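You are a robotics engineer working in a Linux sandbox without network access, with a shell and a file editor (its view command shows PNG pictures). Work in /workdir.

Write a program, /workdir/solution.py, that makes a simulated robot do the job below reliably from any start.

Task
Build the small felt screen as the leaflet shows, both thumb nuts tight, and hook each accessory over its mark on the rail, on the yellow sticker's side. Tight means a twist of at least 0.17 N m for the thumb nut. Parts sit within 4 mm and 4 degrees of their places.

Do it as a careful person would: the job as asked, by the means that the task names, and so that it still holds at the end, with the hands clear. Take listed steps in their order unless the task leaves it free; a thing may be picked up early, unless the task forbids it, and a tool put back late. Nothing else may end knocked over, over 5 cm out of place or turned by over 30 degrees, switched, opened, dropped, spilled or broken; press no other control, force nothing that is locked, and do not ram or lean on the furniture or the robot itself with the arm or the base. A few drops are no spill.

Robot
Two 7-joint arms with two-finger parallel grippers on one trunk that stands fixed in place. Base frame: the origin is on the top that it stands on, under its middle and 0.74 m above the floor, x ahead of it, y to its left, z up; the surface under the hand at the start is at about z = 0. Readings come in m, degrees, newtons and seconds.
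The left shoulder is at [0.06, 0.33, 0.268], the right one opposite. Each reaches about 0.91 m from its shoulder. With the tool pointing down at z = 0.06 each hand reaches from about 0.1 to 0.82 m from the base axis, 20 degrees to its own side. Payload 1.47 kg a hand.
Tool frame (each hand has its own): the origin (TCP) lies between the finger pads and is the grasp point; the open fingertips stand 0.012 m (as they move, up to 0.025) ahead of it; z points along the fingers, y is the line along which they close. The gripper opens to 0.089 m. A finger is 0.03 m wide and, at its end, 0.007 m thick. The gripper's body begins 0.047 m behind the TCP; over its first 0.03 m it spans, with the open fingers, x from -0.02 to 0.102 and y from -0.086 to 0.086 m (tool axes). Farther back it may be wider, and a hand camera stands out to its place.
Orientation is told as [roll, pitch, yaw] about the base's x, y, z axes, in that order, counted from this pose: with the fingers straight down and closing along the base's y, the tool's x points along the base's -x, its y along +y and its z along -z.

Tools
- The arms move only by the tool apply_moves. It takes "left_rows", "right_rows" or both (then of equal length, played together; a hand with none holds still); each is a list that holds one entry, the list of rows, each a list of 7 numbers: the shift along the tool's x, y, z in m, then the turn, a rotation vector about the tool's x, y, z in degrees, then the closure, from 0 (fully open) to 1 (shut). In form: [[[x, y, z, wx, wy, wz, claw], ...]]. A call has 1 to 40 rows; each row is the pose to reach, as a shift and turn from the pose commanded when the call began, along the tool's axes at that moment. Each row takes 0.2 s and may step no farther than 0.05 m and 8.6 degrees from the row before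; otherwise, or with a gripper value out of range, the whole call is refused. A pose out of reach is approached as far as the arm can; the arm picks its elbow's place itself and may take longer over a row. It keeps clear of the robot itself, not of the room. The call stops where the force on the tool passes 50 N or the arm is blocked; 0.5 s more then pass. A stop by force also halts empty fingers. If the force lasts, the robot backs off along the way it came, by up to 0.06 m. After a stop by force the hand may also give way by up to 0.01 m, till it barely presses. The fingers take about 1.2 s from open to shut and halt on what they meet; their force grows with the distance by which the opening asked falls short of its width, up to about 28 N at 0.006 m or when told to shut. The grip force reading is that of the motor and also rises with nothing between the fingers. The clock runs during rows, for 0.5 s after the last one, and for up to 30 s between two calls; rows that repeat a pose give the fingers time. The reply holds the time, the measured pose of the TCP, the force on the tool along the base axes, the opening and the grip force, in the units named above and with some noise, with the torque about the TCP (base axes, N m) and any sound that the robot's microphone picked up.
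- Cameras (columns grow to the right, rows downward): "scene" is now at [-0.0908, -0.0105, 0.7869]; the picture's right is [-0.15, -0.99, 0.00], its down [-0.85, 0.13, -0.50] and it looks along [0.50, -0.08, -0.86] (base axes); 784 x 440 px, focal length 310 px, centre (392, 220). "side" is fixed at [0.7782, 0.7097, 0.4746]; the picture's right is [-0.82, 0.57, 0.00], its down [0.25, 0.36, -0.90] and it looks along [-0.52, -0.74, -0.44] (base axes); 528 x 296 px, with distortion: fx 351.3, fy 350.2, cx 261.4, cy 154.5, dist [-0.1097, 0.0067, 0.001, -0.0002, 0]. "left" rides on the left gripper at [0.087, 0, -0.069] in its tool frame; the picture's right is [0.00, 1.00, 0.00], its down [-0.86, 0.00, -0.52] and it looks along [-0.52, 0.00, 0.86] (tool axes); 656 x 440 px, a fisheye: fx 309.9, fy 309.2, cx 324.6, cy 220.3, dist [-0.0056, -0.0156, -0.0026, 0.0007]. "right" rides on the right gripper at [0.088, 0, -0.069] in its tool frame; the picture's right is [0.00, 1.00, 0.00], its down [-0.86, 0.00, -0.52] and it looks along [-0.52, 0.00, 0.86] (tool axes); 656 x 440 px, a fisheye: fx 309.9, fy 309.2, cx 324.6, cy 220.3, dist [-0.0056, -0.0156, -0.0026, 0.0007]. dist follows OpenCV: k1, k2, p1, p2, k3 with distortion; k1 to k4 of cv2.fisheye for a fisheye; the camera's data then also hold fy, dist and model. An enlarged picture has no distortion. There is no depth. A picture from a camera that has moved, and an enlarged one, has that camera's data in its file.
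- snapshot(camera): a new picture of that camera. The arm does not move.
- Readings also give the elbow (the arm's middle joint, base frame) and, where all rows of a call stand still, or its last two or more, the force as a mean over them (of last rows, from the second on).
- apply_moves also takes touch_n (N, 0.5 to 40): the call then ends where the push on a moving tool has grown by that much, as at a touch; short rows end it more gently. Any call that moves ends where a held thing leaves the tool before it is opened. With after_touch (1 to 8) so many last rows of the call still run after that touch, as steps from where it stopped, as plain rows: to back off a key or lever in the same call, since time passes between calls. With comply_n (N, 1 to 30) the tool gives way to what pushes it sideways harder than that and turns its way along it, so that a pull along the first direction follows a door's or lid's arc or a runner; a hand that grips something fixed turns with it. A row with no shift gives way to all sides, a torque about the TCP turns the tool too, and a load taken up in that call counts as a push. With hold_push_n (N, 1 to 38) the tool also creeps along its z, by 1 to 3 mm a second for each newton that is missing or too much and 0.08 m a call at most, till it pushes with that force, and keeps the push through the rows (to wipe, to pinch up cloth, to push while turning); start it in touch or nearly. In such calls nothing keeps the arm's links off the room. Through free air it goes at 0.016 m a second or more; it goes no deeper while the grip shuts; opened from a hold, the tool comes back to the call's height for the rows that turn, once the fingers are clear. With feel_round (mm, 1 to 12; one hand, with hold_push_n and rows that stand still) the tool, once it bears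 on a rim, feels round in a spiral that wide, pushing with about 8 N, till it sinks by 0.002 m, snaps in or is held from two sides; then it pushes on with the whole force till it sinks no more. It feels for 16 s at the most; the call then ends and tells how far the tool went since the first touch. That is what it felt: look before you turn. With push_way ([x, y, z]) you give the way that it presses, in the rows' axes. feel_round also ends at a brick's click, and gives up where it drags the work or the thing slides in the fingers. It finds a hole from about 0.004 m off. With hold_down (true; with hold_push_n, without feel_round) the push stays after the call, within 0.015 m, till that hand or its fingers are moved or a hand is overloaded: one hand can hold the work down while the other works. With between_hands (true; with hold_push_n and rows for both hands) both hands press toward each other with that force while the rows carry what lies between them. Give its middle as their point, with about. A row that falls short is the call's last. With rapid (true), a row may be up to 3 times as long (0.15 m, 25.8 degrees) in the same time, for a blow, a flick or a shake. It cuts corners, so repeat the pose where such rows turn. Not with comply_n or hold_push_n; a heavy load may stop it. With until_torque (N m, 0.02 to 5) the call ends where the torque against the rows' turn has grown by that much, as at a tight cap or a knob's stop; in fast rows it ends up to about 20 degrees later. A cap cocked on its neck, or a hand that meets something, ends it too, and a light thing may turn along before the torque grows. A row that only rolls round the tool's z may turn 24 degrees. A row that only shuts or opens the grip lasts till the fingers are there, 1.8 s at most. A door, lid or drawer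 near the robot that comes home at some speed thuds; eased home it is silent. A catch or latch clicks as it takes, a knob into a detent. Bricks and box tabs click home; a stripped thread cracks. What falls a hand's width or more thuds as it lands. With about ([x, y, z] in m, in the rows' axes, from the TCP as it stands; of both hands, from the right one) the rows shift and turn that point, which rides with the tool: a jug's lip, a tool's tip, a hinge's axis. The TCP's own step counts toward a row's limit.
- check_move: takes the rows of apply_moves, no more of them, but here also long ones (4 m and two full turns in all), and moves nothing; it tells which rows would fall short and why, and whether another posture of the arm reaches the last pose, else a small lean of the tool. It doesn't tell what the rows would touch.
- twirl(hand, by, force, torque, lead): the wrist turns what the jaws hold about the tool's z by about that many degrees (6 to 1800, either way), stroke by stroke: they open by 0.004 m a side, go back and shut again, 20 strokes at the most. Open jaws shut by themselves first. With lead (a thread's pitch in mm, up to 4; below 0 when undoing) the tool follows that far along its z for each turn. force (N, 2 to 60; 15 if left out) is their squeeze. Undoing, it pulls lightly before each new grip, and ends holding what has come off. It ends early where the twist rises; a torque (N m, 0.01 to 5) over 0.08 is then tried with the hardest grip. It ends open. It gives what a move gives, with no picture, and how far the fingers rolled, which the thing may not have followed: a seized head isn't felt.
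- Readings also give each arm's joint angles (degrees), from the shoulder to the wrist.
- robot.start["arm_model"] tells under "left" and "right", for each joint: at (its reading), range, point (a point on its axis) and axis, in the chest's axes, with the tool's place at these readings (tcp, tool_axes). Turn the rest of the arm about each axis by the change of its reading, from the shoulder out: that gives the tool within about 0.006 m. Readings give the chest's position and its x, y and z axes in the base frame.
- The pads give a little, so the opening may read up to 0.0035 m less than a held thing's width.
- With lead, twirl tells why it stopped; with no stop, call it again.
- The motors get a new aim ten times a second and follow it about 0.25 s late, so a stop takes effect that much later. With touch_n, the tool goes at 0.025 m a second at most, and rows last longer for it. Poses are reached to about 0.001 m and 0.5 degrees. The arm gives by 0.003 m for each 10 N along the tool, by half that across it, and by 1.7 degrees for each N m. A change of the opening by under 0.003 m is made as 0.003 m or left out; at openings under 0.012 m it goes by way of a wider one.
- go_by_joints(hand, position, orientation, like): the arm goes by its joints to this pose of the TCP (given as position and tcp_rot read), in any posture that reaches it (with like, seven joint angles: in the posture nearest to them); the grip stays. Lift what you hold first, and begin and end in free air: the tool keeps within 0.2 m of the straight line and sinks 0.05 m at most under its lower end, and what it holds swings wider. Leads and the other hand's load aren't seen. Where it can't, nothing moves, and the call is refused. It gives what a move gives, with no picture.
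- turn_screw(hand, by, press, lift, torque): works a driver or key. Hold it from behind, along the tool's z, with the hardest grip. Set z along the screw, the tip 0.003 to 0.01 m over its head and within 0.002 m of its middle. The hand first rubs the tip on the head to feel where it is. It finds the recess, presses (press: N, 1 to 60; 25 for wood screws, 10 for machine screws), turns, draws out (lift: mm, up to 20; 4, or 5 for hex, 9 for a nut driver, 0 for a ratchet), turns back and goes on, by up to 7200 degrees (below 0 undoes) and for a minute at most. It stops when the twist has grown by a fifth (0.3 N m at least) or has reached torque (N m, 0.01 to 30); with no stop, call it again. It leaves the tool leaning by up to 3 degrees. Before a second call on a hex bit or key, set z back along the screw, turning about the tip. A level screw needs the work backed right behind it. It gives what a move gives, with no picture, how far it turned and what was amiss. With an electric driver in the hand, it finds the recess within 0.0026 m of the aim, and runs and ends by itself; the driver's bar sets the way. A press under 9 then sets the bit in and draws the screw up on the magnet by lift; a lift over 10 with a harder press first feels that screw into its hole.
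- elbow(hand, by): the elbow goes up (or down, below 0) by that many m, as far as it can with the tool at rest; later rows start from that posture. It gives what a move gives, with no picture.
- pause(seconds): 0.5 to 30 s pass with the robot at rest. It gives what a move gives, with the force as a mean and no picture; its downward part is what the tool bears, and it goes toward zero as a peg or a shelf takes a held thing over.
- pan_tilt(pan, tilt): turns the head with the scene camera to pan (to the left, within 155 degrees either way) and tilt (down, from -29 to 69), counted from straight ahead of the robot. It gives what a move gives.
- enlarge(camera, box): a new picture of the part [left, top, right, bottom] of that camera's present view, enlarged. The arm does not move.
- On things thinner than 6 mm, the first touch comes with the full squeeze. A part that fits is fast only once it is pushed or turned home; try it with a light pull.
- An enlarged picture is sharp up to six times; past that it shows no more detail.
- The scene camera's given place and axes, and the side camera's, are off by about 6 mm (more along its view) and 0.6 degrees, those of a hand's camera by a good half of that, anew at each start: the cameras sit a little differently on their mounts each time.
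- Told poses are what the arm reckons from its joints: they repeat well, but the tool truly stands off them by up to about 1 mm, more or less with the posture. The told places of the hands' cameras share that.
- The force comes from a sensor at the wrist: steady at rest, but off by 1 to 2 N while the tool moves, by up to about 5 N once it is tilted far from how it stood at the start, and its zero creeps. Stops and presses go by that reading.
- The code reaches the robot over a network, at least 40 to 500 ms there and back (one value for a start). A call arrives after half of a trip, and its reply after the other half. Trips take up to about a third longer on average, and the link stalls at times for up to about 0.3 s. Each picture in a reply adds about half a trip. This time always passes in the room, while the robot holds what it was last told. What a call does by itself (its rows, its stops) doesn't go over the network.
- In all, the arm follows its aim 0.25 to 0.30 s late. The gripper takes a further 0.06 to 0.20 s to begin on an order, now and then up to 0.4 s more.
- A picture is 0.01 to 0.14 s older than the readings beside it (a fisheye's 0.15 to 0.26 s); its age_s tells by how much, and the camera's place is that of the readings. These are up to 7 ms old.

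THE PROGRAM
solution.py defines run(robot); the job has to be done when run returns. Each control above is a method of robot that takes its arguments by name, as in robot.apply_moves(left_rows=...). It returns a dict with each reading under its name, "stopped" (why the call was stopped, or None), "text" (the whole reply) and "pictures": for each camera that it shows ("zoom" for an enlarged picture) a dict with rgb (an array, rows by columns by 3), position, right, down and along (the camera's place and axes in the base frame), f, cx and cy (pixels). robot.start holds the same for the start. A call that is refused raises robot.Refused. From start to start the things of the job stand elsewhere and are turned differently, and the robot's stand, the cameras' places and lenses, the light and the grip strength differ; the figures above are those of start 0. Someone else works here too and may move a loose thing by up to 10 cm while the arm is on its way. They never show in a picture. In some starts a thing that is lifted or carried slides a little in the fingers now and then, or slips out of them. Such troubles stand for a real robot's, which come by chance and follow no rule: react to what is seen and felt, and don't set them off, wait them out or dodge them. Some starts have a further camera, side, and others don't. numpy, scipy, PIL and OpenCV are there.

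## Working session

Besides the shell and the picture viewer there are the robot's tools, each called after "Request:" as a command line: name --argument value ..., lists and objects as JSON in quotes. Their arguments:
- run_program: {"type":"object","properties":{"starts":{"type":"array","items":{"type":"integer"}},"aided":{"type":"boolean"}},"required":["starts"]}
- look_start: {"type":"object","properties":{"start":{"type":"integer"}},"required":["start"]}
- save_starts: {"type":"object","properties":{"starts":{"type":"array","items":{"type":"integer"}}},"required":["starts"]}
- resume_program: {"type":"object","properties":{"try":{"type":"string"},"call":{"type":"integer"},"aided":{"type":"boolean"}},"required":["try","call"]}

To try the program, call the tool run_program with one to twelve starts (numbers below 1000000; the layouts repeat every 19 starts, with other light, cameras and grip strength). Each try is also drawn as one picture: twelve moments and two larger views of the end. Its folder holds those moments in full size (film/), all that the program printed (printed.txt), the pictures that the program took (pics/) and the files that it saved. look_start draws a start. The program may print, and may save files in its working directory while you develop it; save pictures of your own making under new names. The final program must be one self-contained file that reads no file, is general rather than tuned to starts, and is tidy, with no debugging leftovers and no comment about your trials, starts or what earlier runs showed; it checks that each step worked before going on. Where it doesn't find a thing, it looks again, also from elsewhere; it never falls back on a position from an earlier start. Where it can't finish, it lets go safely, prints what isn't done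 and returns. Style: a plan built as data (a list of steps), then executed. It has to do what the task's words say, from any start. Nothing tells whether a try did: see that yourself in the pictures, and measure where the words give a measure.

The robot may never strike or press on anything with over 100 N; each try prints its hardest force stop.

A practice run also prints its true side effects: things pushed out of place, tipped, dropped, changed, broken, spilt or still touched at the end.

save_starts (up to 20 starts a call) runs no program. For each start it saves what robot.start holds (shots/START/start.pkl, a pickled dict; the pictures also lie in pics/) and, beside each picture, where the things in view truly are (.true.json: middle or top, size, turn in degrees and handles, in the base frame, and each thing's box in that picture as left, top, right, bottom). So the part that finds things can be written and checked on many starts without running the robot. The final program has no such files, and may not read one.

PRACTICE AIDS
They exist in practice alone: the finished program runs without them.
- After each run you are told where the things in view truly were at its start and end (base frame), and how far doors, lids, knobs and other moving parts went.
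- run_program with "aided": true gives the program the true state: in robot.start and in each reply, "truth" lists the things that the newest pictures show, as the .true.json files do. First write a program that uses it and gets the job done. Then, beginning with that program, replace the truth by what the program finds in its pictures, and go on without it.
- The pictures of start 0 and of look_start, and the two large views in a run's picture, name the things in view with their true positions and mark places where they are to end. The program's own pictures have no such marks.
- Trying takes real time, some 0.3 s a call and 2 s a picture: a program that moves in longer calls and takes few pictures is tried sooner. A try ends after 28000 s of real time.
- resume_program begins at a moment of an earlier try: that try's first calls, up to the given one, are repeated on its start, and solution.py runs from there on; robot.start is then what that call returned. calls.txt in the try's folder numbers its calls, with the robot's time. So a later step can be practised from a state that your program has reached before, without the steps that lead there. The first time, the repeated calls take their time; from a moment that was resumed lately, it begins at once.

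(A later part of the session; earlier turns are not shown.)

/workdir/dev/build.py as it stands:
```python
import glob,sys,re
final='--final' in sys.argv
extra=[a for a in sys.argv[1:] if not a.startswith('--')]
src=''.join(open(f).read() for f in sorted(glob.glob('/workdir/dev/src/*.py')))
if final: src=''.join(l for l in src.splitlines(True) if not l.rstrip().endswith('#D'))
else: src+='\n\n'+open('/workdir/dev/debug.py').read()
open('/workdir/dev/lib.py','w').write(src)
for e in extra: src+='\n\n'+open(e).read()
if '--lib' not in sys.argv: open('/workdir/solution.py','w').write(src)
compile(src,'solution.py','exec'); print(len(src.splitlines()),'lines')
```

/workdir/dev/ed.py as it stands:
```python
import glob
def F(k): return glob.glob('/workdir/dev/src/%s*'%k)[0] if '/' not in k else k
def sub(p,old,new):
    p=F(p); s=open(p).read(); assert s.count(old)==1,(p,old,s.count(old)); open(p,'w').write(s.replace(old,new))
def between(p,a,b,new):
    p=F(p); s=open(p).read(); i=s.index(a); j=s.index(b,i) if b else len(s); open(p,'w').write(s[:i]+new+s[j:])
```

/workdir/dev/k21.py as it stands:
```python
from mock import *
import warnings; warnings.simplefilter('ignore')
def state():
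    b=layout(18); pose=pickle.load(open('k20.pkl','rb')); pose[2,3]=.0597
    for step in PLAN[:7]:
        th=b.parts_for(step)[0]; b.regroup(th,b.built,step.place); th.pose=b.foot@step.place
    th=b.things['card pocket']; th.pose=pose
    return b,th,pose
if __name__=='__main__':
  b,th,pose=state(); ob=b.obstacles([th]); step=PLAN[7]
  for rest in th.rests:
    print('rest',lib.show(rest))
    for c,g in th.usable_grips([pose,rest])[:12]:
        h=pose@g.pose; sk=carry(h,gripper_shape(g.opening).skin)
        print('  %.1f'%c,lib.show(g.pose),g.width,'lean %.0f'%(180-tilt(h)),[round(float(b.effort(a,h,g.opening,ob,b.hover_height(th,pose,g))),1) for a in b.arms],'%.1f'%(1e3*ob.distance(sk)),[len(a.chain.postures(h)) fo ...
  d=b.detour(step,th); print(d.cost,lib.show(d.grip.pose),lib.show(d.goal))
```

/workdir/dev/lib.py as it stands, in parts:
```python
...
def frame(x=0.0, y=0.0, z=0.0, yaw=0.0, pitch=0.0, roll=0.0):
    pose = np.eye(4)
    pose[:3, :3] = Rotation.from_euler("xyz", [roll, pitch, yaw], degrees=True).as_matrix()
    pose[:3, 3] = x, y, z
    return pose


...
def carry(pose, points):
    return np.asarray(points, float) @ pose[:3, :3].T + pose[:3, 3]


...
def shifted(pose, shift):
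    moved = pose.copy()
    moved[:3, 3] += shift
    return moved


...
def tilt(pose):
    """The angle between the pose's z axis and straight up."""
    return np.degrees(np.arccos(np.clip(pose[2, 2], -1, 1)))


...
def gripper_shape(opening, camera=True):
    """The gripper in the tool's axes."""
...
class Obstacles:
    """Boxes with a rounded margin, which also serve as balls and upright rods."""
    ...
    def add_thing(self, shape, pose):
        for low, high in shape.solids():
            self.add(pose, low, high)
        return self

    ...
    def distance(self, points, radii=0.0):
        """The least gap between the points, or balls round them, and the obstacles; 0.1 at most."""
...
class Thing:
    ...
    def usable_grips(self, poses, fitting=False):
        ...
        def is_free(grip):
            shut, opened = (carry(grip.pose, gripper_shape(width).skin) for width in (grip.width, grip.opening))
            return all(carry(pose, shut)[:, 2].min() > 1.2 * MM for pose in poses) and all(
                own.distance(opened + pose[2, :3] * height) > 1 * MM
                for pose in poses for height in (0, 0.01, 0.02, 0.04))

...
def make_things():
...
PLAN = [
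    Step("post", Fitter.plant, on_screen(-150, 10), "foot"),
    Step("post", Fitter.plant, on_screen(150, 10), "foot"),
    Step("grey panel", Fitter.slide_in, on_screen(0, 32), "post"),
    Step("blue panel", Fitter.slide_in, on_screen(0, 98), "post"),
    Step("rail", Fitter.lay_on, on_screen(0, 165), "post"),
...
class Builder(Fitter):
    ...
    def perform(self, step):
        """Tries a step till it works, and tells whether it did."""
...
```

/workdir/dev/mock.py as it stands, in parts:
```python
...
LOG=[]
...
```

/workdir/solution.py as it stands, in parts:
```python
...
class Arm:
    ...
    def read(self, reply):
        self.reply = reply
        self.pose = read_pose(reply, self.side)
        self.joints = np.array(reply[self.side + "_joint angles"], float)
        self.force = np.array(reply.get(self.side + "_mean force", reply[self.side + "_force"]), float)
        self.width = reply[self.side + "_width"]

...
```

Request:
run_program --starts '[162,163,164,165,166,167,168,169,170,171,172,173]' --aided true

```text
start 162: the program ran to its end; ended at 1092 s after 706 calls; force stops 0; side effects: none; picture: runs/051_start162/film.png
truly, at the start (base frame, m): screen foot middle [0.185, -0.072, 0.016], turned -77.0 degrees; grooved post middle [0.185, -0.389, 0.101], turned -115.0 degrees; grooved post middle [0.248, -0.419, 0.101], turned -115.0 degrees; grey felt panel middle [0.395, -0.329, 0.045], turned 0.0 degrees; blue felt panel middle [0.395, -0.281, 0.045], turned 0.0 degrees; top rail middle [0.378, -0.037, 0.007], turned -96.0 degrees; pen cup middle [0.322, 0.187, 0.047], turned 148.0 degrees; card pocket middle [0.185, 0.162, 0.034], turned 110.0 degrees; clip dish middle [0.454, 0.195, 0.027], turned -55.0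 degrees; headset hook middle [0.461, 0.061, 0.037], turned -13.0 degrees; thumb nut middle [0.472, -0.068, 0.011], turned -25.0 degrees; thumb nut middle [0.21, 0.401, 0.011], turned -89.0 degrees; panel holder middle [0.395, -0.305, 0.014], turned -90.0 degrees; leaflet middle [0.663, 0.003, 0.133], turned -89.0 degrees; post holder middle [0.217, -0.404, 0.014], turned -115.0 degrees
truly, at the end (base frame, m): screen foot middle [0.185, -0.072, 0.016], turned -77.0 degrees; grooved post middle [0.185, -0.389, 0.101], turned -115.0 degrees; grooved post middle [0.248, -0.419, 0.101], turned -115.0 degrees; grey felt panel middle [0.395, -0.329, 0.045], turned 0.0 degrees; blue felt panel middle [0.395, -0.281, 0.045], turned 0.0 degrees; top rail middle [0.378, -0.037, 0.007], turned -96.0 degrees; pen cup middle [0.322, 0.187, 0.047], turned 148.0 degrees; card pocket middle [0.185, 0.162, 0.034], turned 110.0 degrees; clip dish middle [0.47, -0.15, 0.027], turned 0.0 degrees; headset hook middle [0.461, 0.061, 0.037], turned -13.0 degrees; thumb nut middle [0.546, -0.047, 0.011], turned 39.0 degrees; thumb nut middle [0.289, 0.09, 0.011], turned -134.0 degrees; panel holder middle [0.395, -0.305, 0.014], turned -90.0 degrees; leaflet middle [0.663, 0.003, 0.133], turned -89.0 degrees; post holder middle [0.217, -0.404, 0.014], turned -115.0 degrees
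nut at -150 mm along the foot: the first nut slipped out of the fingers
clip dish at +32 mm along the foot: the clip dish slipped out of the fingers

start 163: the program ran to its end; ended at 1163 s after 615 calls; force stops 0; side effects: none; picture: runs/051_start163/film.png
truly, at the start (base frame, m): screen foot middle [0.371, -0.044, 0.016], turned -91.0 degrees; grooved post middle [0.227, -0.447, 0.101], turned -56.0 degrees; grooved post middle [0.285, -0.407, 0.101], turned -56.0 degrees; grey felt panel middle [0.502, -0.338, 0.045], turned 22.0 degrees; blue felt panel middle [0.484, -0.294, 0.045], turned 22.0 degrees; top rail middle [0.499, 0.052, 0.007], turned 81.0 degrees; pen cup middle [0.214, 0.353, 0.047], turned -88.0 degrees; card pocket middle [0.342, 0.219, 0.034], turned 137.0 degrees; clip dish middle [0.517, 0.292, 0.027], turned -123.0 degrees; headset hook middle [0.228, -0.096, 0.037], turned -123.0 degrees; thumb nut middle [0.086, 0.129, 0.011], turned -158.0 degrees; thumb nut middle [0.325, 0.305, 0.011], turned -59.0 degrees; panel holder middle [0.493, -0.316, 0.014], turned -68.0 degrees; leaflet middle [0.656, 0.007, 0.133], turned -89.0 degrees; post holder middle [0.256, -0.427, 0.014], turned -56.0 degrees
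truly, at the end (base frame, m): screen foot middle [0.371, -0.044, 0.016], turned -91.0 degrees; grooved post middle [0.38, -0.194, 0.099], turned 89.0 degrees; grooved post middle [0.387, 0.106, 0.099], turned 89.0 degrees; grey felt panel middle [0.383, -0.045, 0.065], turned -91.0 degrees; blue felt panel middle [0.383, -0.045, 0.131], turned 89.0 degrees; top rail middle [0.386, -0.044, 0.184], turned -90.0 degrees; pen cup middle [0.214, 0.353, 0.047], turned -88.0 degrees; card pocket middle [0.342, 0.219, 0.034], turned 137.0 degrees; clip dish middle [0.517, 0.292, 0.027], turned -123.0 degrees; headset hook middle [0.228, -0.096, 0.037], turned -123.0 degrees; thumb nut middle [0.086, 0.129, 0.011], turned -158.0 degrees; thumb nut middle [0.325, 0.305, 0.011], turned -59.0 degrees; leaflet middle [0.656, 0.007, 0.133], turned -89.0 degrees; panel holder middle [0.493, -0.316, 0.014], turned -68.0 degrees; post holder middle [0.256, -0.427, 0.014], turned -56.0 degrees
grey panel at +0 mm along the foot: the grey panel slipped out of the fingers
blue panel at +0 mm along the foot: the blue panel slipped out of the fingers
rail at +0 mm along the foot: the rail slipped out of the fingers

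start 164: the program ran to its end; ended at 1177 s after 631 calls; force stops 0; side effects: none; picture: runs/051_start164/film.png
truly, at the start (base frame, m): screen foot middle [0.18, -0.012, 0.016], turned -97.0 degrees; grooved post middle [0.428, -0.372, 0.101], turned -114.0 degrees; grooved post middle [0.492, -0.401, 0.101], turned -114.0 degrees; grey felt panel middle [0.363, -0.269, 0.045], turned -2.0 degrees; blue felt panel middle [0.365, -0.221, 0.045], turned -2.0 degrees; top rail middle [0.371, -0.012, 0.007], turned -92.0 degrees; pen cup middle [0.281, 0.227, 0.047], turned -44.0 degrees; card pocket middle [0.394, 0.224, 0.034], turned 70.0 degrees; clip dish middle [0.335, 0.328, 0.027], turned 123.0 degrees; headset hook middle [0.499, 0.341, 0.037], turned -12.0 degrees; thumb nut middle [0.204, 0.234, 0.011], turned -122.0 degrees; thumb nut middle [0.483, 0.088, 0.011], turned 69.0 degrees; panel holder middle [0.364, -0.245, 0.014], turned -92.0 degrees; leaflet middle [0.67, -0.061, 0.133], turned -92.0 degrees
truly, at the end (base frame, m): screen foot middle [0.18, -0.012, 0.016], turned -97.0 degrees; grooved post middle [0.428, -0.372, 0.101], turned -114.0 degrees; grooved post middle [0.492, -0.401, 0.101], turned -114.0 degrees; grey felt panel middle [0.363, -0.269, 0.045], turned -2.0 degrees; blue felt panel middle [0.365, -0.221, 0.045], turned -2.0 degrees; top rail middle [0.371, -0.012, 0.007], turned -92.0 degrees; pen cup middle [0.47, 0.181, 0.047], turned -135.0 degrees; card pocket middle [0.321, 0.24, 0.034], turned 135.0 degrees; clip dish middle [0.472, -0.09, 0.027], turned 1.0 degrees; headset hook middle [0.289, -0.03, 0.037], turned 0.0 degrees; thumb nut middle [0.204, 0.234, 0.011], turned -122.0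 degrees; thumb nut middle [0.483, 0.088, 0.011], turned 69.0 degrees; panel holder middle [0.364, -0.245, 0.014], turned -92.0 degrees; post holder middle [0.46, -0.387, 0.014], turned -114.0 degrees; leaflet middle [0.67, -0.061, 0.133], turned -92.0 degrees
clip dish at +32 mm along the foot: the clip dish slipped out of the fingers
card pocket at -32 mm along the foot: the card pocket slipped out of the fingers
headset hook at +96 mm along the foot: the headset hook slipped out of the fingers

start 165: the program ran to its end; ended at 1132 s after 538 calls; force stops 0; side effects: none; picture: runs/051_start165/film.png
truly, at the start (base frame, m): screen foot middle [0.317, -0.036, 0.016], turned 97.0 degrees; grooved post middle [0.374, -0.406, 0.101], turned -110.0 degrees; grooved post middle [0.439, -0.43, 0.101], turned -110.0 degrees; grey felt panel middle [0.339, -0.303, 0.045], turned 0.0 degrees; blue felt panel middle [0.339, -0.255, 0.045], turned 0.0 degrees; top rail middle [0.149, -0.011, 0.007], turned 79.0 degrees; pen cup middle [0.33, 0.33, 0.047], turned -125.0 degrees; card pocket middle [0.444, -0.019, 0.034], turned 168.0 degrees; clip dish middle [0.21, 0.245, 0.027], turned 39.0 degrees; headset hook middle [0.224, 0.379, 0.037], turned -147.0 degrees; thumb nut middle [0.433, 0.246, 0.011], turned -155.0 degrees; thumb nut middle [0.329, 0.251, 0.011], turned 150.0 degrees; leaflet middle [0.654, 0.002, 0.133], turned -90.0 degrees; panel holder middle [0.339, -0.279, 0.014], turned -90.0 degrees; post holder middle [0.406, -0.418, 0.014], turned -110.0 degrees
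truly, at the end (base frame, m): screen foot middle [0.317, -0.036, 0.016], turned 97.0 degrees; grooved post middle [0.322, -0.189, 0.099], turned -83.0 degrees; grooved post middle [0.287, 0.113, 0.099], turned -83.0 degrees; grey felt panel middle [0.308, -0.04, 0.129], turned 95.0 degrees; blue felt panel middle [0.339, -0.255, 0.045], turned 0.0 degrees; top rail middle [0.149, -0.011, 0.007], turned 79.0 degrees; pen cup middle [0.33, 0.33, 0.047], turned -125.0 degrees; card pocket middle [0.444, -0.019, 0.034], turned 168.0 degrees; clip dish middle [0.21, 0.245, 0.027], turned 39.0 degrees; headset hook middle [0.224, 0.379, 0.037], turned -147.0 degrees; thumb nut middle [0.433, 0.246, 0.011], turned -155.0 degrees; thumb nut middle [0.329, 0.251, 0.011], turned 150.0 degrees; leaflet middle [0.654, 0.002, 0.133], turned -90.0 degrees; panel holder middle [0.339, -0.279, 0.014], turned -90.0 degrees; post holder middle [0.406, -0.418, 0.014], turned -110.0 degrees
post at -150 mm along the foot: the first post slipped out of the fingers
grey panel at +0 mm along the foot: the grey panel slipped out of the fingers

start 166: the program ran to its end; ended at 1298 s after 690 calls; force stops 0; side effects: none; picture: runs/051_start166/film.png
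truly, at the start (base frame, m): screen foot middle [0.313, -0.111, 0.016], turned -94.0 degrees; grooved post middle [0.228, -0.543, 0.101], turned -95.0 degrees; grooved post middle [0.298, -0.549, 0.101], turned -95.0 degrees; grey felt panel middle [0.297, -0.461, 0.045], turned -12.0 degrees; blue felt panel middle [0.307, -0.414, 0.045], turned -12.0 degrees; top rail middle [0.457, -0.132, 0.007], turned -76.0 degrees; pen cup middle [0.181, 0.286, 0.047], turned 136.0 degrees; card pocket middle [0.47, 0.302, 0.034], turned 88.0 degrees; clip dish middle [0.372, 0.255, 0.027], turned 66.0 degrees; headset hook middle [0.299, 0.141, 0.037], turned -34.0 degrees; thumb nut middle [0.176, -0.036, 0.011], turned 47.0 degrees; thumb nut middle [0.171, 0.197, 0.011], turned -97.0 degrees; leaflet middle [0.643, 0.0, 0.133], turned -86.0 degrees; panel holder middle [0.302, -0.437, 0.014], turned -102.0 degrees
truly, at the end (base frame, m): screen foot middle [0.313, -0.111, 0.016], turned -94.0 degrees; grooved post middle [0.228, -0.543, 0.101], turned -95.0 degrees; grooved post middle [0.298, -0.549, 0.101], turned -95.0 degrees; grey felt panel middle [0.297, -0.461, 0.045], turned -12.0 degrees; blue felt panel middle [0.307, -0.414, 0.045], turned -12.0 degrees; top rail middle [0.457, -0.132, 0.007], turned -76.0 degrees; pen cup middle [0.319, 0.269, 0.047], turned 90.0 degrees; card pocket middle [0.494, 0.206, 0.029], turned -99.0 degrees; clip dish middle [0.431, 0.184, 0.027], turned 77.0 degrees; headset hook middle [0.299, 0.141, 0.037], turned -34.0 degrees; thumb nut middle [0.176, -0.036, 0.011], turned 47.0 degrees; thumb nut middle [0.171, 0.197, 0.011], turned -97.0 degrees; leaflet middle [0.643, 0.0, 0.133], turned -86.0 degrees; post holder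 middle [0.263, -0.546, 0.014], turned -95.0 degrees
clip dish at +32 mm along the foot: the clip dish slipped out of the fingers
pen cup at -96 mm along the foot: the pen cup slipped out of the fingers
card pocket at -32 mm along the foot: the card pocket slipped out of the fingers

start 167: the program ran to its end; ended at 1165 s after 610 calls; force stops 0; side effects: none; picture: runs/051_start167/film.png
truly, at the start (base frame, m): screen foot middle [0.302, -0.213, 0.016], turned -86.0 degrees; grooved post middle [0.241, -0.636, 0.101], turned -107.0 degrees; grooved post middle [0.308, -0.657, 0.101], turned -107.0 degrees; grey felt panel middle [0.445, -0.531, 0.045], turned -4.0 degrees; blue felt panel middle [0.449, -0.484, 0.045], turned -4.0 degrees; top rail middle [0.422, -0.258, 0.007], turned -90.0 degrees; pen cup middle [0.421, 0.029, 0.047], turned -170.0 degrees; card pocket middle [0.487, -0.065, 0.034], turned -42.0 degrees; clip dish middle [0.092, -0.147, 0.027], turned 128.0 degrees; headset hook middle [0.151, 0.059, 0.037], turned -135.0 degrees; thumb nut middle [0.334, 0.009, 0.011], turned 118.0 degrees; thumb nut middle [0.398, -0.045, 0.011], turned 14.0 degrees; post holder middle [0.275, -0.647, 0.014], turned -107.0 degrees; leaflet middle [0.672, -0.235, 0.133], turned -90.0 degrees
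truly, at the end (base frame, m): screen foot middle [0.302, -0.213, 0.016], turned -86.0 degrees; grooved post middle [0.241, -0.636, 0.101], turned -107.0 degrees; grooved post middle [0.308, -0.657, 0.101], turned -107.0 degrees; grey felt panel middle [0.445, -0.531, 0.045], turned -4.0 degrees; blue felt panel middle [0.449, -0.484, 0.045], turned -4.0 degrees; top rail middle [0.422, -0.259, 0.007], turned -90.0 degrees; pen cup middle [0.261, 0.12, 0.047], turned 45.0 degrees; card pocket middle [0.498, -0.077, 0.034], turned -25.0 degrees; clip dish middle [0.092, -0.147, 0.027], turned 128.0 degrees; headset hook middle [0.5, -0.3, 0.037], turned 179.0 degrees; thumb nut middle [0.334, 0.009, 0.011], turned 118.0 degrees; thumb nut middle [0.378, -0.108, 0.011], turned -11.0 degrees; leaflet middle [0.672, -0.235, 0.133], turned -90.0 degrees; panel holder middle [0.447, -0.508, 0.014], turned -94.0 degrees
pen cup at -96 mm along the foot: the pen cup slipped out of the fingers
headset hook at +96 mm along the foot: the headset hook slipped out of the fingers
solution.py:2233: UserWarning: Gimbal lock detected. Setting third angle to zero since it is not possible to uniquely determine all angles.
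  self.take(choice)
nut at -150 mm along the foot: the second nut slipped out of the fingers

start 168: the program ran to its end; ended at 1332 s after 623 calls; force stops 0; side effects: none; picture: runs/051_start168/film.png
truly, at the start (base frame, m): screen foot middle [0.32, 0.018, 0.016], turned -88.0 degrees; grooved post middle [0.392, -0.386, 0.101], turned -58.0 degrees; grooved post middle [0.451, -0.349, 0.101], turned -58.0 degrees; grey felt panel middle [0.33, -0.256, 0.045], turned 8.0 degrees; blue felt panel middle [0.324, -0.209, 0.045], turned 8.0 degrees; top rail middle [0.415, 0.092, 0.007], turned -89.0 degrees; pen cup middle [0.406, 0.483, 0.047], turned -101.0 degrees; card pocket middle [0.246, 0.327, 0.034], turned -58.0 degrees; clip dish middle [0.433, 0.355, 0.027], turned -70.0 degrees; headset hook middle [0.572, 0.337, 0.037], turned -17.0 degrees; thumb nut middle [0.154, -0.045, 0.011], turned 75.0 degrees; thumb nut middle [0.223, -0.104, 0.011], turned -126.0 degrees; leaflet middle [0.584, 0.013, 0.133], turned -89.0 degrees; panel holder middle [0.327, -0.232, 0.014], turned -82.0 degrees; post holder middle [0.421, -0.368, 0.014], turned -58.0 degrees
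truly, at the end (base frame, m): screen foot middle [0.32, 0.018, 0.016], turned -88.0 degrees; grooved post middle [0.392, -0.386, 0.101], turned -58.0 degrees; grooved post middle [0.451, -0.349, 0.101], turned -58.0 degrees; grey felt panel middle [0.33, -0.256, 0.045], turned 8.0 degrees; blue felt panel middle [0.324, -0.209, 0.045], turned 8.0 degrees; top rail middle [0.414, 0.092, 0.007], turned -89.0 degrees; pen cup middle [0.406, 0.483, 0.047], turned -101.0 degrees; card pocket middle [0.246, 0.327, 0.034], turned -58.0 degrees; clip dish middle [0.456, 0.213, 0.029], turned -92.0 degrees; headset hook middle [0.2, 0.09, 0.037], turned 0.0 degrees; thumb nut middle [0.319, 0.27, 0.011], turned -146.0 degrees; thumb nut middle [0.388, 0.156, 0.011], turned -45.0 degrees; leaflet middle [0.584, 0.013, 0.133], turned -89.0 degrees
headset hook at +96 mm along the foot: the headset hook slipped out of the fingers
nut at -150 mm along the foot: the first nut slipped out of the fingers
clip dish at +32 mm along the foot: the clip dish slipped out of the fingers

start 169: the program ran to its end; ended at 1196 s after 713 calls; force stops 0; side effects: none; picture: runs/051_start169/film.png
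truly, at the start (base frame, m): screen foot middle [0.317, 0.039, 0.016], turned -88.0 degrees; grooved post middle [0.303, -0.352, 0.101], turned -83.0 degrees; grooved post middle [0.372, -0.344, 0.101], turned -83.0 degrees; grey felt panel middle [0.309, -0.24, 0.045], turned 14.0 degrees; blue felt panel middle [0.298, -0.193, 0.045], turned 14.0 degrees; top rail middle [0.429, 0.028, 0.007], turned -94.0 degrees; pen cup middle [0.402, 0.363, 0.047], turned -116.0 degrees; card pocket middle [0.216, 0.031, 0.034], turned 175.0 degrees; clip dish middle [0.171, 0.437, 0.027], turned 176.0 degrees; headset hook middle [0.51, 0.194, 0.037], turned -17.0 degrees; thumb nut middle [0.131, 0.129, 0.011], turned 121.0 degrees; thumb nut middle [0.418, 0.498, 0.011], turned -5.0 degrees; panel holder middle [0.304, -0.217, 0.014], turned -76.0 degrees; leaflet middle [0.663, 0.074, 0.133], turned -91.0 degrees; post holder middle [0.338, -0.348, 0.014], turned -83.0 degrees
truly, at the end (base frame, m): screen foot middle [0.317, 0.039, 0.016], turned -88.0 degrees; grooved post middle [0.303, -0.352, 0.101], turned -83.0 degrees; grooved post middle [0.372, -0.344, 0.101], turned -83.0 degrees; grey felt panel middle [0.309, -0.24, 0.045], turned 14.0 degrees; blue felt panel middle [0.298, -0.193, 0.045], turned 14.0 degrees; top rail middle [0.429, 0.028, 0.007], turned -94.0 degrees; pen cup middle [0.402, 0.363, 0.047], turned -116.0 degrees; card pocket middle [0.2, 0.12, 0.034], turned -44.0 degrees; clip dish middle [0.201, -0.09, 0.027], turned -180.0 degrees; headset hook middle [0.51, 0.194, 0.037], turned -17.0 degrees; thumb nut middle [0.441, 0.27, 0.011], turned -150.0 degrees; thumb nut middle [0.39, 0.188, 0.011], turned -47.0 degrees; panel holder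 middle [0.304, -0.217, 0.014], turned -76.0 degrees
clip dish at +32 mm along the foot: the clip dish slipped out of the fingers
nut at -150 mm along the foot: the first nut slipped out of the fingers
nut at -150 mm along the foot: the second nut is not where it was
card pocket at -32 mm along the foot: the card pocket slipped out of the fingers

start 170: the program ran to its end; ended at 1203 s after 607 calls; force stops 0; side effects: none; picture: runs/051_start170/film.png
truly, at the start (base frame, m): screen foot middle [0.344, -0.09, 0.016], turned -96.0 degrees; grooved post middle [0.188, -0.484, 0.101], turned -83.0 degrees; grooved post middle [0.257, -0.476, 0.101], turned -83.0 degrees; grey felt panel middle [0.382, -0.363, 0.045], turned -1.0 degrees; blue felt panel middle [0.383, -0.315, 0.045], turned -1.0 degrees; top rail middle [0.199, -0.066, 0.007], turned -98.0 degrees; pen cup middle [0.4, 0.292, 0.047], turned -12.0 degrees; card pocket middle [0.179, 0.233, 0.034], turned -76.0 degrees; clip dish middle [0.47, 0.166, 0.027], turned 120.0 degrees; headset hook middle [0.274, 0.196, 0.037], turned -148.0 degrees; thumb nut middle [0.51, -0.091, 0.011], turned -23.0 degrees; thumb nut middle [0.481, 0.071, 0.011], turned -116.0 degrees; leaflet middle [0.663, -0.014, 0.133], turned -92.0 degrees; panel holder middle [0.382, -0.339, 0.014], turned -91.0 degrees
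truly, at the end (base frame, m): screen foot middle [0.344, -0.09, 0.016], turned -96.0 degrees; grooved post middle [0.188, -0.484, 0.101], turned -83.0 degrees; grooved post middle [0.257, -0.476, 0.101], turned -83.0 degrees; grey felt panel middle [0.382, -0.363, 0.045], turned -1.0 degrees; blue felt panel middle [0.383, -0.315, 0.045], turned -1.0 degrees; top rail middle [0.199, -0.066, 0.007], turned -98.0 degrees; pen cup middle [0.4, 0.292, 0.047], turned -12.0 degrees; card pocket middle [0.47, -0.15, 0.034], turned 90.0 degrees; clip dish middle [0.47, 0.166, 0.027], turned 120.0 degrees; headset hook middle [0.284, 0.2, 0.037], turned -153.0 degrees; thumb nut middle [0.499, 0.06, 0.011], turned -23.0 degrees; thumb nut middle [0.423, 0.003, 0.011], turned -118.0 degrees; leaflet middle [0.663, -0.014, 0.133], turned -92.0 degrees; panel holder middle [0.382, -0.339, 0.014], turned -91.0 degrees; leaflet middle [0.896, -0.34, 0.133], turned 90.0 degrees
nut at -150 mm along the foot: the second nut slipped out of the fingers
card pocket at -32 mm along the foot: the card pocket slipped out of the fingers
card pocket at -32 mm along the foot: the card pocket is not where it was

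start 171: the program ran to its end; ended at 1138 s after 700 calls; force stops 0; side effects: none; picture: runs/051_start171/film.png
truly, at the start (base frame, m): screen foot middle [0.315, -0.002, 0.016], turned -94.0 degrees; grooved post middle [0.405, -0.431, 0.101], turned -70.0 degrees; grooved post middle [0.47, -0.407, 0.101], turned -70.0 degrees; grey felt panel middle [0.376, -0.324, 0.045], turned 0.0 degrees; blue felt panel middle [0.376, -0.276, 0.045], turned 0.0 degrees; top rail middle [0.411, -0.08, 0.007], turned -89.0 degrees; pen cup middle [0.554, 0.354, 0.047], turned 100.0 degrees; card pocket middle [0.16, 0.014, 0.034], turned 38.0 degrees; clip dish middle [0.216, 0.302, 0.027], turned -62.0 degrees; headset hook middle [0.507, 0.272, 0.037], turned -69.0 degrees; thumb nut middle [0.167, 0.129, 0.011], turned 93.0 degrees; thumb nut middle [0.331, 0.391, 0.011], turned 13.0 degrees; leaflet middle [0.592, -0.033, 0.133], turned -88.0 degrees; panel holder middle [0.376, -0.3, 0.014], turned -90.0 degrees; leaflet middle [0.886, 0.37, 0.133], turned 90.0 degrees
truly, at the end (base frame, m): screen foot middle [0.315, -0.002, 0.016], turned -94.0 degrees; grooved post middle [0.405, -0.431, 0.101], turned -70.0 degrees; grooved post middle [0.47, -0.407, 0.101], turned -70.0 degrees; grey felt panel middle [0.376, -0.324, 0.045], turned 0.0 degrees; blue felt panel middle [0.376, -0.276, 0.045], turned 0.0 degrees; top rail middle [0.41, -0.08, 0.007], turned -89.0 degrees; pen cup middle [0.554, 0.354, 0.047], turned 100.0 degrees; card pocket middle [0.44, 0.151, 0.034], turned 88.0 degrees; clip dish middle [0.321, 0.269, 0.027], turned 90.0 degrees; headset hook middle [0.461, 0.094, 0.023], turned -85.0 degrees; thumb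 nut middle [0.166, 0.135, 0.011], turned 97.0 degrees; thumb nut middle [0.331, 0.391, 0.011], turned 13.0 degrees; leaflet middle [0.592, -0.033, 0.133], turned -88.0 degrees; panel holder middle [0.376, -0.3, 0.014], turned -90.0 degrees
clip dish at +32 mm along the foot: the clip dish slipped out of the fingers
card pocket at -32 mm along the foot: the card pocket slipped out of the fingers
solution.py:2233: UserWarning: Gimbal lock detected. Setting third angle to zero since it is not possible to uniquely determine all angles.
  self.take(choice)
headset hook at +96 mm along the foot: the headset hook slipped out of the fingers

start 172: the program ran to its end; ended at 1186 s after 635 calls; force stops 0; side effects: none; picture: runs/051_start172/film.png
truly, at the start (base frame, m): screen foot middle [0.329, -0.377, 0.016], turned -91.0 degrees; grooved post middle [0.637, -0.652, 0.101], turned -23.0 degrees; grooved post middle [0.664, -0.587, 0.101], turned -23.0 degrees; grey felt panel middle [0.683, -0.437, 0.045], turned 57.0 degrees; blue felt panel middle [0.643, -0.411, 0.045], turned 57.0 degrees; top rail middle [0.507, -0.243, 0.007], turned -46.0 degrees; pen cup middle [0.275, 0.089, 0.047], turned 64.0 degrees; card pocket middle [0.446, -0.083, 0.034], turned 155.0 degrees; clip dish middle [0.157, -0.135, 0.027], turned 177.0 degrees; headset hook middle [0.287, -0.07, 0.037], turned -116.0 degrees; thumb nut middle [0.344, 0.025, 0.011], turned 49.0 degrees; thumb nut middle [0.167, 0.017, 0.011], turned 33.0 degrees; leaflet middle [0.624, -0.038, 0.133], turned -47.0 degrees; panel holder middle [0.663, -0.424, 0.014], turned -33.0 degrees; post holder middle [0.65, -0.62, 0.014], turned -23.0 degrees
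truly, at the end (base frame, m): screen foot middle [0.329, -0.377, 0.016], turned -91.0 degrees; grooved post middle [0.637, -0.652, 0.101], turned -23.0 degrees; grooved post middle [0.664, -0.587, 0.101], turned -23.0 degrees; grey felt panel middle [0.683, -0.437, 0.045], turned 57.0 degrees; blue felt panel middle [0.643, -0.411, 0.045], turned 57.0 degrees; top rail middle [0.507, -0.243, 0.007], turned -46.0 degrees; pen cup middle [0.63, 0.174, 0.024], turned 111.0 degrees; card pocket middle [0.446, -0.083, 0.034], turned 155.0 degrees; clip dish middle [0.47, -0.361, 0.027], turned 0.0 degrees; headset hook middle [0.47, -0.48, 0.037], turned -1.0 degrees; thumb nut middle [0.344, 0.025, 0.011], turned 49.0 degrees; thumb nut middle [0.167, 0.017, 0.011], turned 33.0 degrees
headset hook at +96 mm along the foot: the headset hook slipped out of the fingers
clip dish at +32 mm along the foot: the clip dish slipped out of the fingers
pen cup at -96 mm along the foot: the pen cup slipped out of the fingers

start 173: the program ran to its end; ended at 1232 s after 694 calls; force stops 0; side effects: none; picture: runs/051_start173/film.png
truly, at the start (base frame, m): screen foot middle [0.403, -0.203, 0.016], turned -45.0 degrees; grooved post middle [0.605, -0.539, 0.101], turned -63.0 degrees; grooved post middle [0.667, -0.507, 0.101], turned -63.0 degrees; grey felt panel middle [0.694, -0.354, 0.045], turned 41.0 degrees; blue felt panel middle [0.662, -0.318, 0.045], turned 41.0 degrees; top rail middle [0.35, -0.395, 0.007], turned -17.0 degrees; pen cup middle [0.288, 0.092, 0.047], turned 113.0 degrees; card pocket middle [0.17, -0.289, 0.034], turned 41.0 degrees; clip dish middle [0.116, 0.04, 0.027], turned 55.0 degrees; headset hook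 middle [0.167, 0.185, 0.037], turned 128.0 degrees; thumb nut middle [0.507, -0.09, 0.011], turned -130.0 degrees; thumb nut middle [0.157, -0.068, 0.011], turned -84.0 degrees; leaflet middle [0.631, 0.011, 0.133], turned -47.0 degrees; panel holder middle [0.678, -0.336, 0.014], turned -49.0 degrees
truly, at the end (base frame, m): screen foot middle [0.403, -0.203, 0.016], turned -45.0 degrees; grooved post middle [0.517, -0.301, 0.099], turned 135.0 degrees; grooved post middle [0.306, -0.088, 0.099], turned -45.0 degrees; grey felt panel middle [0.413, -0.195, 0.065], turned -45.0 degrees; blue felt panel middle [0.412, -0.194, 0.131], turned 135.0 degrees; top rail middle [0.412, -0.194, 0.172], turned 135.0 degrees; pen cup middle [0.288, 0.092, 0.047], turned 113.0 degrees; card pocket middle [0.17, -0.289, 0.034], turned 41.0 degrees; clip dish middle [0.116, 0.04, 0.027], turned 55.0 degrees; headset hook middle [0.167, 0.185, 0.037], turned 128.0 degrees; thumb nut middle [0.507, -0.09, 0.011], turned -130.0 degrees; thumb nut middle [0.157, -0.068, 0.011], turned -84.0 degrees; panel holder middle [0.678, -0.336, 0.014], turned -49.0 degrees; post holder middle [0.636, -0.523, 0.014], turned -63.0 degrees; leaflet middle [0.637, 0.017, 0.133], turned -45.0 degrees
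post at -150 mm along the foot: the first post slipped out of the fingers
grey panel at +0 mm along the foot: the grey panel slipped out of the fingers
blue panel at +0 mm along the foot: the blue panel slipped out of the fingers
rail at +0 mm along the foot: the rail slipped out of the fingers
```

```bash
cd /workdir; for s in 162 163 164 165 166 167 168 169 170 171 172 173; do echo -n "$s: "; grep -hE "NOTE RESULT|time up" runs/051_start$s/log.txt | sed 's/NOTE RESULT //;s/NOTE //' | tr '\n' ';'; echo; done; grep -h "^gripped" runs/051_*/log.txt | awk '{print $(NF-3)}' | sort -n | awk '{a[NR]=$1}END{print "width diffs",a[1],a[2],a[int(NR/2)],a[NR-1],a[NR],NR}'; for s in 166 168 170 171 172; do echo == $s; grep -E "DROP|SETBACK|^ TRUE|INSPECT|TAKE|set down" runs/051_start$s/log.txt | tail -n 7 | cut -c1-150; done
```

```text
162: nut True 994;clip dish True 2112;time up;
163: post True 649;post True 728;grey panel True 1050;blue panel True 1301;time up;
164: clip dish True 684;card pocket True 1685;time up;
165: post True 819;post True 899;time up;
166: clip dish True 797;pen cup True 1812;time up;
167: pen cup True 1181;headset hook True 2060;time up;
168: headset hook True 1357;nut True 1835;time up;
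169: clip dish True 715;nut True 1299;time up;
170: nut True 709;card pocket True 2111;time up;
171: clip dish True 975;card pocket True 1971;time up;
172: headset hook True 973;clip dish True 1388;time up;
173: post True 839;post True 1149;grey panel True 1414;blue panel True 1631;rail True 2022;
width diffs -2.7 -2.7 -0.2 1.1 1.1 87
== 166
TAKE card pocket left 0.0027 (0.0 0.0 69.0 | 180.00 0.00 -0.00)
NOTE DROP card pocket lean 0 (441.8 104.1 131.7 | -0.17 0.22 -3.04)
SETBACK card pocket at -32 mm along the foot the card pocket slipped out of the fingers
 TRUE card pocket [494, 206, 29, -99, 90] call 676
 TRUE clip dish [431, 184, 27, 77, 0] call 676
INSPECT3 card pocket 0.59 (528.1 200.9 44.6 | 90.01 0.00 -98.81) true-est 0.2 0.1 0.5 tilt 90/90.0
INSPECT2 card pocket 0.94 (527.6 200.6 45.5 | 89.97 0.00 -99.88) true-est 0.4 -0.8 -0.0 tilt 90/90.0
== 168
INSPECT2 second nut 1.23 (319.1 269.5 -0.1 | -0.01 -0.00 135.00) true-est 0.4 -0.3 0.3 tilt 0/0.0
TAKE clip dish left 0.0014 (0.0 0.0 54.0 | 180.00 0.00 -0.00)
NOTE DROP clip dish lean 20 (441.4 182.0 140.6 | -0.08 20.02 -78.54)
SETBACK clip dish at +32 mm along the foot the clip dish slipped out of the fingers
 TRUE clip dish [456, 213, 29, -92, 22] call 607
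INSPECT3 clip dish 0.68 (468.0 211.6 -4.4 | -21.83 -1.78 -92.13) true-est 0.1 0.1 0.1 tilt 22/21.9
INSPECT2 clip dish 0.92 (468.3 211.4 -3.8 | -21.85 -1.75 -91.84) true-est -0.2 0.0 -0.6 tilt 22/21.9
== 170
TAKE card pocket right 0.016 (0.0 0.0 69.0 | 180.00 0.00 180.00)
 TRUE card pocket [469, -150, 75, 90, 0] call 583
set down card pocket (-0.4 -1.1 -0.6 | -0.25 0.13 -0.32) [0.2, 1.2, 0.6]
 TRUE card pocket [470, -150, 34, 90, 0] call 591
INSPECT3 card pocket 0.47 (455.2 -150.4 -0.1 | 0.03 0.01 89.26) true-est 0.6 1.0 0.1 tilt 0/0.0
INSPECT2 card pocket 0.95 (455.5 -150.5 0.1 | 0.09 0.00 89.68) true-est 0.6 1.2 -0.1 tilt 0/0.1
TAKE headset hook right 0.0027 (0.0 0.0 74.0 | 180.00 0.00 180.00)
== 171
INSPECT2 card pocket 0.87 (425.6 149.1 0.2 | 0.14 0.03 90.14) true-est 0.9 -0.6 -0.2 tilt 0/0.1
TAKE headset hook left 0.0015 (0.0 0.0 74.0 | 180.00 0.00 180.00)
NOTE DROP headset hook lean 0 (471.7 67.9 126.9 | 0.09 -0.08 -81.72)
SETBACK headset hook at +96 mm along the foot the headset hook slipped out of the fingers
 TRUE card pocket [440, 151, 34, 88, 0] call 693
 TRUE headset hook [461, 94, 23, -85, 73] call 693
INSPECT3 headset hook 0.28 (486.3 51.8 13.8 | -53.60 -89.99 -38.30) OFF true-est 9.2 -2.5 4.8 tilt 73/90.0
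== 172
INSPECT3 pen cup 0.58 (212.6 237.5 23.6 | -28.85 89.98 20.24) true-est 0.6 -0.3 0.1 tilt 90/90.0
INSPECT2 pen cup 0.63 (212.8 236.7 23.7 | 4.58 89.99 54.06) true-est 0.7 0.1 0.4 tilt 90/90.0
TAKE pen cup left 18.46 (-23.2 -32.5 40.5 | 180.00 -60.00 -0.00)
 TRUE pen cup [258, -92, 85, -135, 1] call 612
set down pen cup (0.8 0.1 0.8 | -0.27 0.14 -0.11) [-0.5, -0.4, 0.1]
 TRUE pen cup [630, 174, 24, 111, 89] call 628
INSPECT3 pen cup 0.0025 (259.3 -128.4 -10.0 | -72.47 -0.00 -0.01) OFF true-est 370.6 79.4 252.2 tilt 89/72.5
```

```bash
cd /workdir/dev && python3 - <<'E'
import sys; sys.path.insert(0,'.')
from lib import *
th=make_things()['pen cup']; g=frame(-.0232,-.0325,.0405,0,-60,180); own=Obstacles().add_thing(th.shape,frame())
print([round(own.distance(carry(g,gripper_shape(.057).skin)+(0,0,h))*1e3,1) for h in (0,.01,.02,.04,.06,.08)])
from ed import *
sub('45','''for height in (0, 0.01, 0.02, 0.04))''','''for height in (0, 0.01, 0.02, 0.035, 0.05, 0.065, 0.08))''')
E
cd .. && python3 dev/build.py --lib >/dev/null; cd dev; cat > k23.py <<'E'
from k21 import *
def job(a):
    name,k,i,xy=a
    b,_,_=state(); b.things['card pocket'].pose=frame(.179,.233,0,-76); th=b.things[name]; r=th.rests[i]
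    th.pose=frame(*xy,0,40*i)@shifted(r,carry(r,th.shape.middle)*(-1,-1,0)); LOG.clear(); t=time.process_time()
    ok=b.perform(PLAN[k]); return '%s tilt %.0f %s takes %d %.0fs'%(name,tilt(r),ok,sum(l.startswith('TAKE') for l in LOG),time.process_time()-t)
from multiprocessing import Pool
T=make_things()
for x in Pool(2).imap(job,[(n,k,i,(.36,.38)) for n,k in(('pen cup',8),('headset hook',9)) for i in range(len(T[n].rests))]): print(x,flush=True)
E
timeout 170 python3 k23.py
```

```text
[np.float64(6.1), np.float64(6.1), np.float64(5.2), np.float64(1.0), np.float64(-0.3), np.float64(2.8)]
pen cup tilt 0 True takes 1 0s
pen cup tilt 72 True takes 2 2s
pen cup tilt 90 True takes 1 0s
pen cup tilt 90 True takes 1 2s
pen cup tilt 90 True takes 2 2s
pen cup tilt 157 True takes 3 3s
pen cup tilt 180 True takes 3 3s
headset hook tilt 0 True takes 1 0s
headset hook tilt 67 True takes 2 3s
headset hook tilt 90 True takes 2 7s
headset hook tilt 90 True takes 3 9s
headset hook tilt 90 True takes 2 3s
headset hook tilt 135 True takes 3 7s
headset hook tilt 180 True takes 3 8s
```

```bash
cd /workdir && python3 dev/build.py --final && cp solution.py dev/final_v8.py && wc -l solution.py && awk 'length>120' solution.py; grep -nE "log\(|dump\(|DEBUG|#D|truth" solution.py; python3 -c "import ast;ast.parse(open('solution.py').read());print('ok')"; python3 -m pyflakes solution.py 2>/dev/null; diff dev/final_v7.py solution.py
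```

```text
2301 lines
2301 solution.py
713:    count = max(2, int(np.log(reach / (0.5 * MM)) / np.log(1.6)) + 1)
ok
1039c1039
<         easings = [(0, 0)] if self.for_fitting else itertools.product((0, 3, 6, 9), (0, -4, 4, -9, 9))
---
>         easings = [(0, 0)] if self.for_fitting else itertools.product((0, 3, 6, 9), (0, -4, 4, -9, 9, -14, 14))
1081a1082,1084
>     def gap_to(self, shape, pose):
>         return Obstacles().add_thing(self.shape, self.pose).distance(carry(pose, shape.skin))
> 
1094a1098,1103
>     def bite(self, grip):
>         """How far the thing reaches in between the pads, from the fingertips."""
>         x, y, z = carry(inverse(grip.pose), self.shape.skin).T
>         between = (np.abs(x) < 14 * MM) & (np.abs(y) > grip.width / 2 - 2 * MM)
>         return (fingertip_reach(grip.width) - z[between]).max(initial=0)
> 
1104c1113
<                 for pose in poses for height in (0, 0.01, 0.02, 0.04))
---
>                 for pose in poses for height in (0, 0.01, 0.02, 0.035, 0.05, 0.065, 0.08))
1111,1112c1120,1121
<                 usable += [(eased.cost + np.mean(leans) / 14, eased)
<                            for eased in itertools.islice(filter(is_free, grip.eased()), 1)]
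---
>                 options = (eased for eased in grip.eased() if self.bite(eased) > 4.4 * MM and is_free(eased))
>                 usable += [(eased.cost + np.mean(leans) / 14, eased) for eased in itertools.islice(options, 1)]
1124c1133
<              grips_all_round((0, -12, height - 12), width - 2, (90, 270)),
---
>              grips_all_round((0, -12, height - 12), width - 1, (90, 270)),
1228a1238,1241
>     def loose(self):
>         """The parts that stand by themselves on the table."""
>         return [thing for thing in self.standing(self.lost()) if thing.grips and len(self.group_of(thing)) == 1]
> 
1423c1436
<         others, finds = self.obstacles(self.lost()), []
---
>         has_room, finds = self.room_test(shape, 11 * MM), []
1426c1439
<             free = (start for start in itertools.islice(starts, 40) if self.has_room(shape, start, others, 11 * MM))
---
>             free = (start for start in itertools.islice(starts, 40) if has_room(start))
1450,1451c1463,1464
<         others, middle = self.obstacles(self.lost()), carry(guess, shape.middle)
<         top = shape.above(shape.corners()[:, 2].max() - 21 * MM)
---
>         others, has_room = self.obstacles(self.lost()), self.room_test(shape, 7 * MM)
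>         middle, top = carry(guess, shape.middle), shape.above(shape.corners()[:, 2].max() - 21 * MM)
1457c1470
<             return min(1, in_view / 0.4) * outline * self.has_room(shape, pose, others, 7 * MM)
---
>             return min(1, in_view / 0.4) * outline * has_room(pose)
1482,1486c1495,1500
<     @staticmethod
<     def has_room(shape, pose, others, overlap):
<         """Whether the shape at the pose reaches no deeper than overlap into other things, and isn't one of them."""
<         return (others.distance(carry(pose, shape.skin)) > -overlap
<                 and others.distance(carry(pose, shape.solids().mean(1))) > -3.5 * MM)
---
>     def room_test(self, shape, overlap):
>         """A test of whether the shape at a pose reaches no deeper than overlap into other things, and isn't
>         one of them. A coloured part can't be mistaken for a loose one, and may have pushed it aside."""
>         others = self.obstacles(self.lost() + (self.loose() if shape.colour in HUES else []))
>         return lambda pose: (others.distance(carry(pose, shape.skin)) > -overlap
>                              and others.distance(carry(pose, shape.solids().mean(1))) > -3.5 * MM)
1699c1713
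<         if not -4.5 * MM < arm.width - grip.width < 2 * MM:
---
>         if not -4.5 * MM < arm.width - grip.width < (2 if grip.for_fitting else 4) * MM:
2103a2118,2119
>         """Looks for all that is lost, and then for loose parts that a find may have pushed aside."""
>         sought = self.lost()
2108a2125,2127
>         for found, other in itertools.product(sought, self.loose()):
>             if not found.lost and other not in sought and found.gap_to(other.shape, other.pose) < 2 * MM:
>                 self.locate(self.group_of(other), other.rests)
2163,2164c2182
<         skin = carry(self.foot @ step.place, thing.shape.skin)
<         return Obstacles().add_thing(thing.shape, thing.pose).distance(np.vstack([skin, skin + (0, 0, 0.03)])) < 10 * MM
---
>         return any(thing.gap_to(thing.shape, raised(self.foot @ step.place, height)) < 10 * MM for height in (0, 0.03))
```

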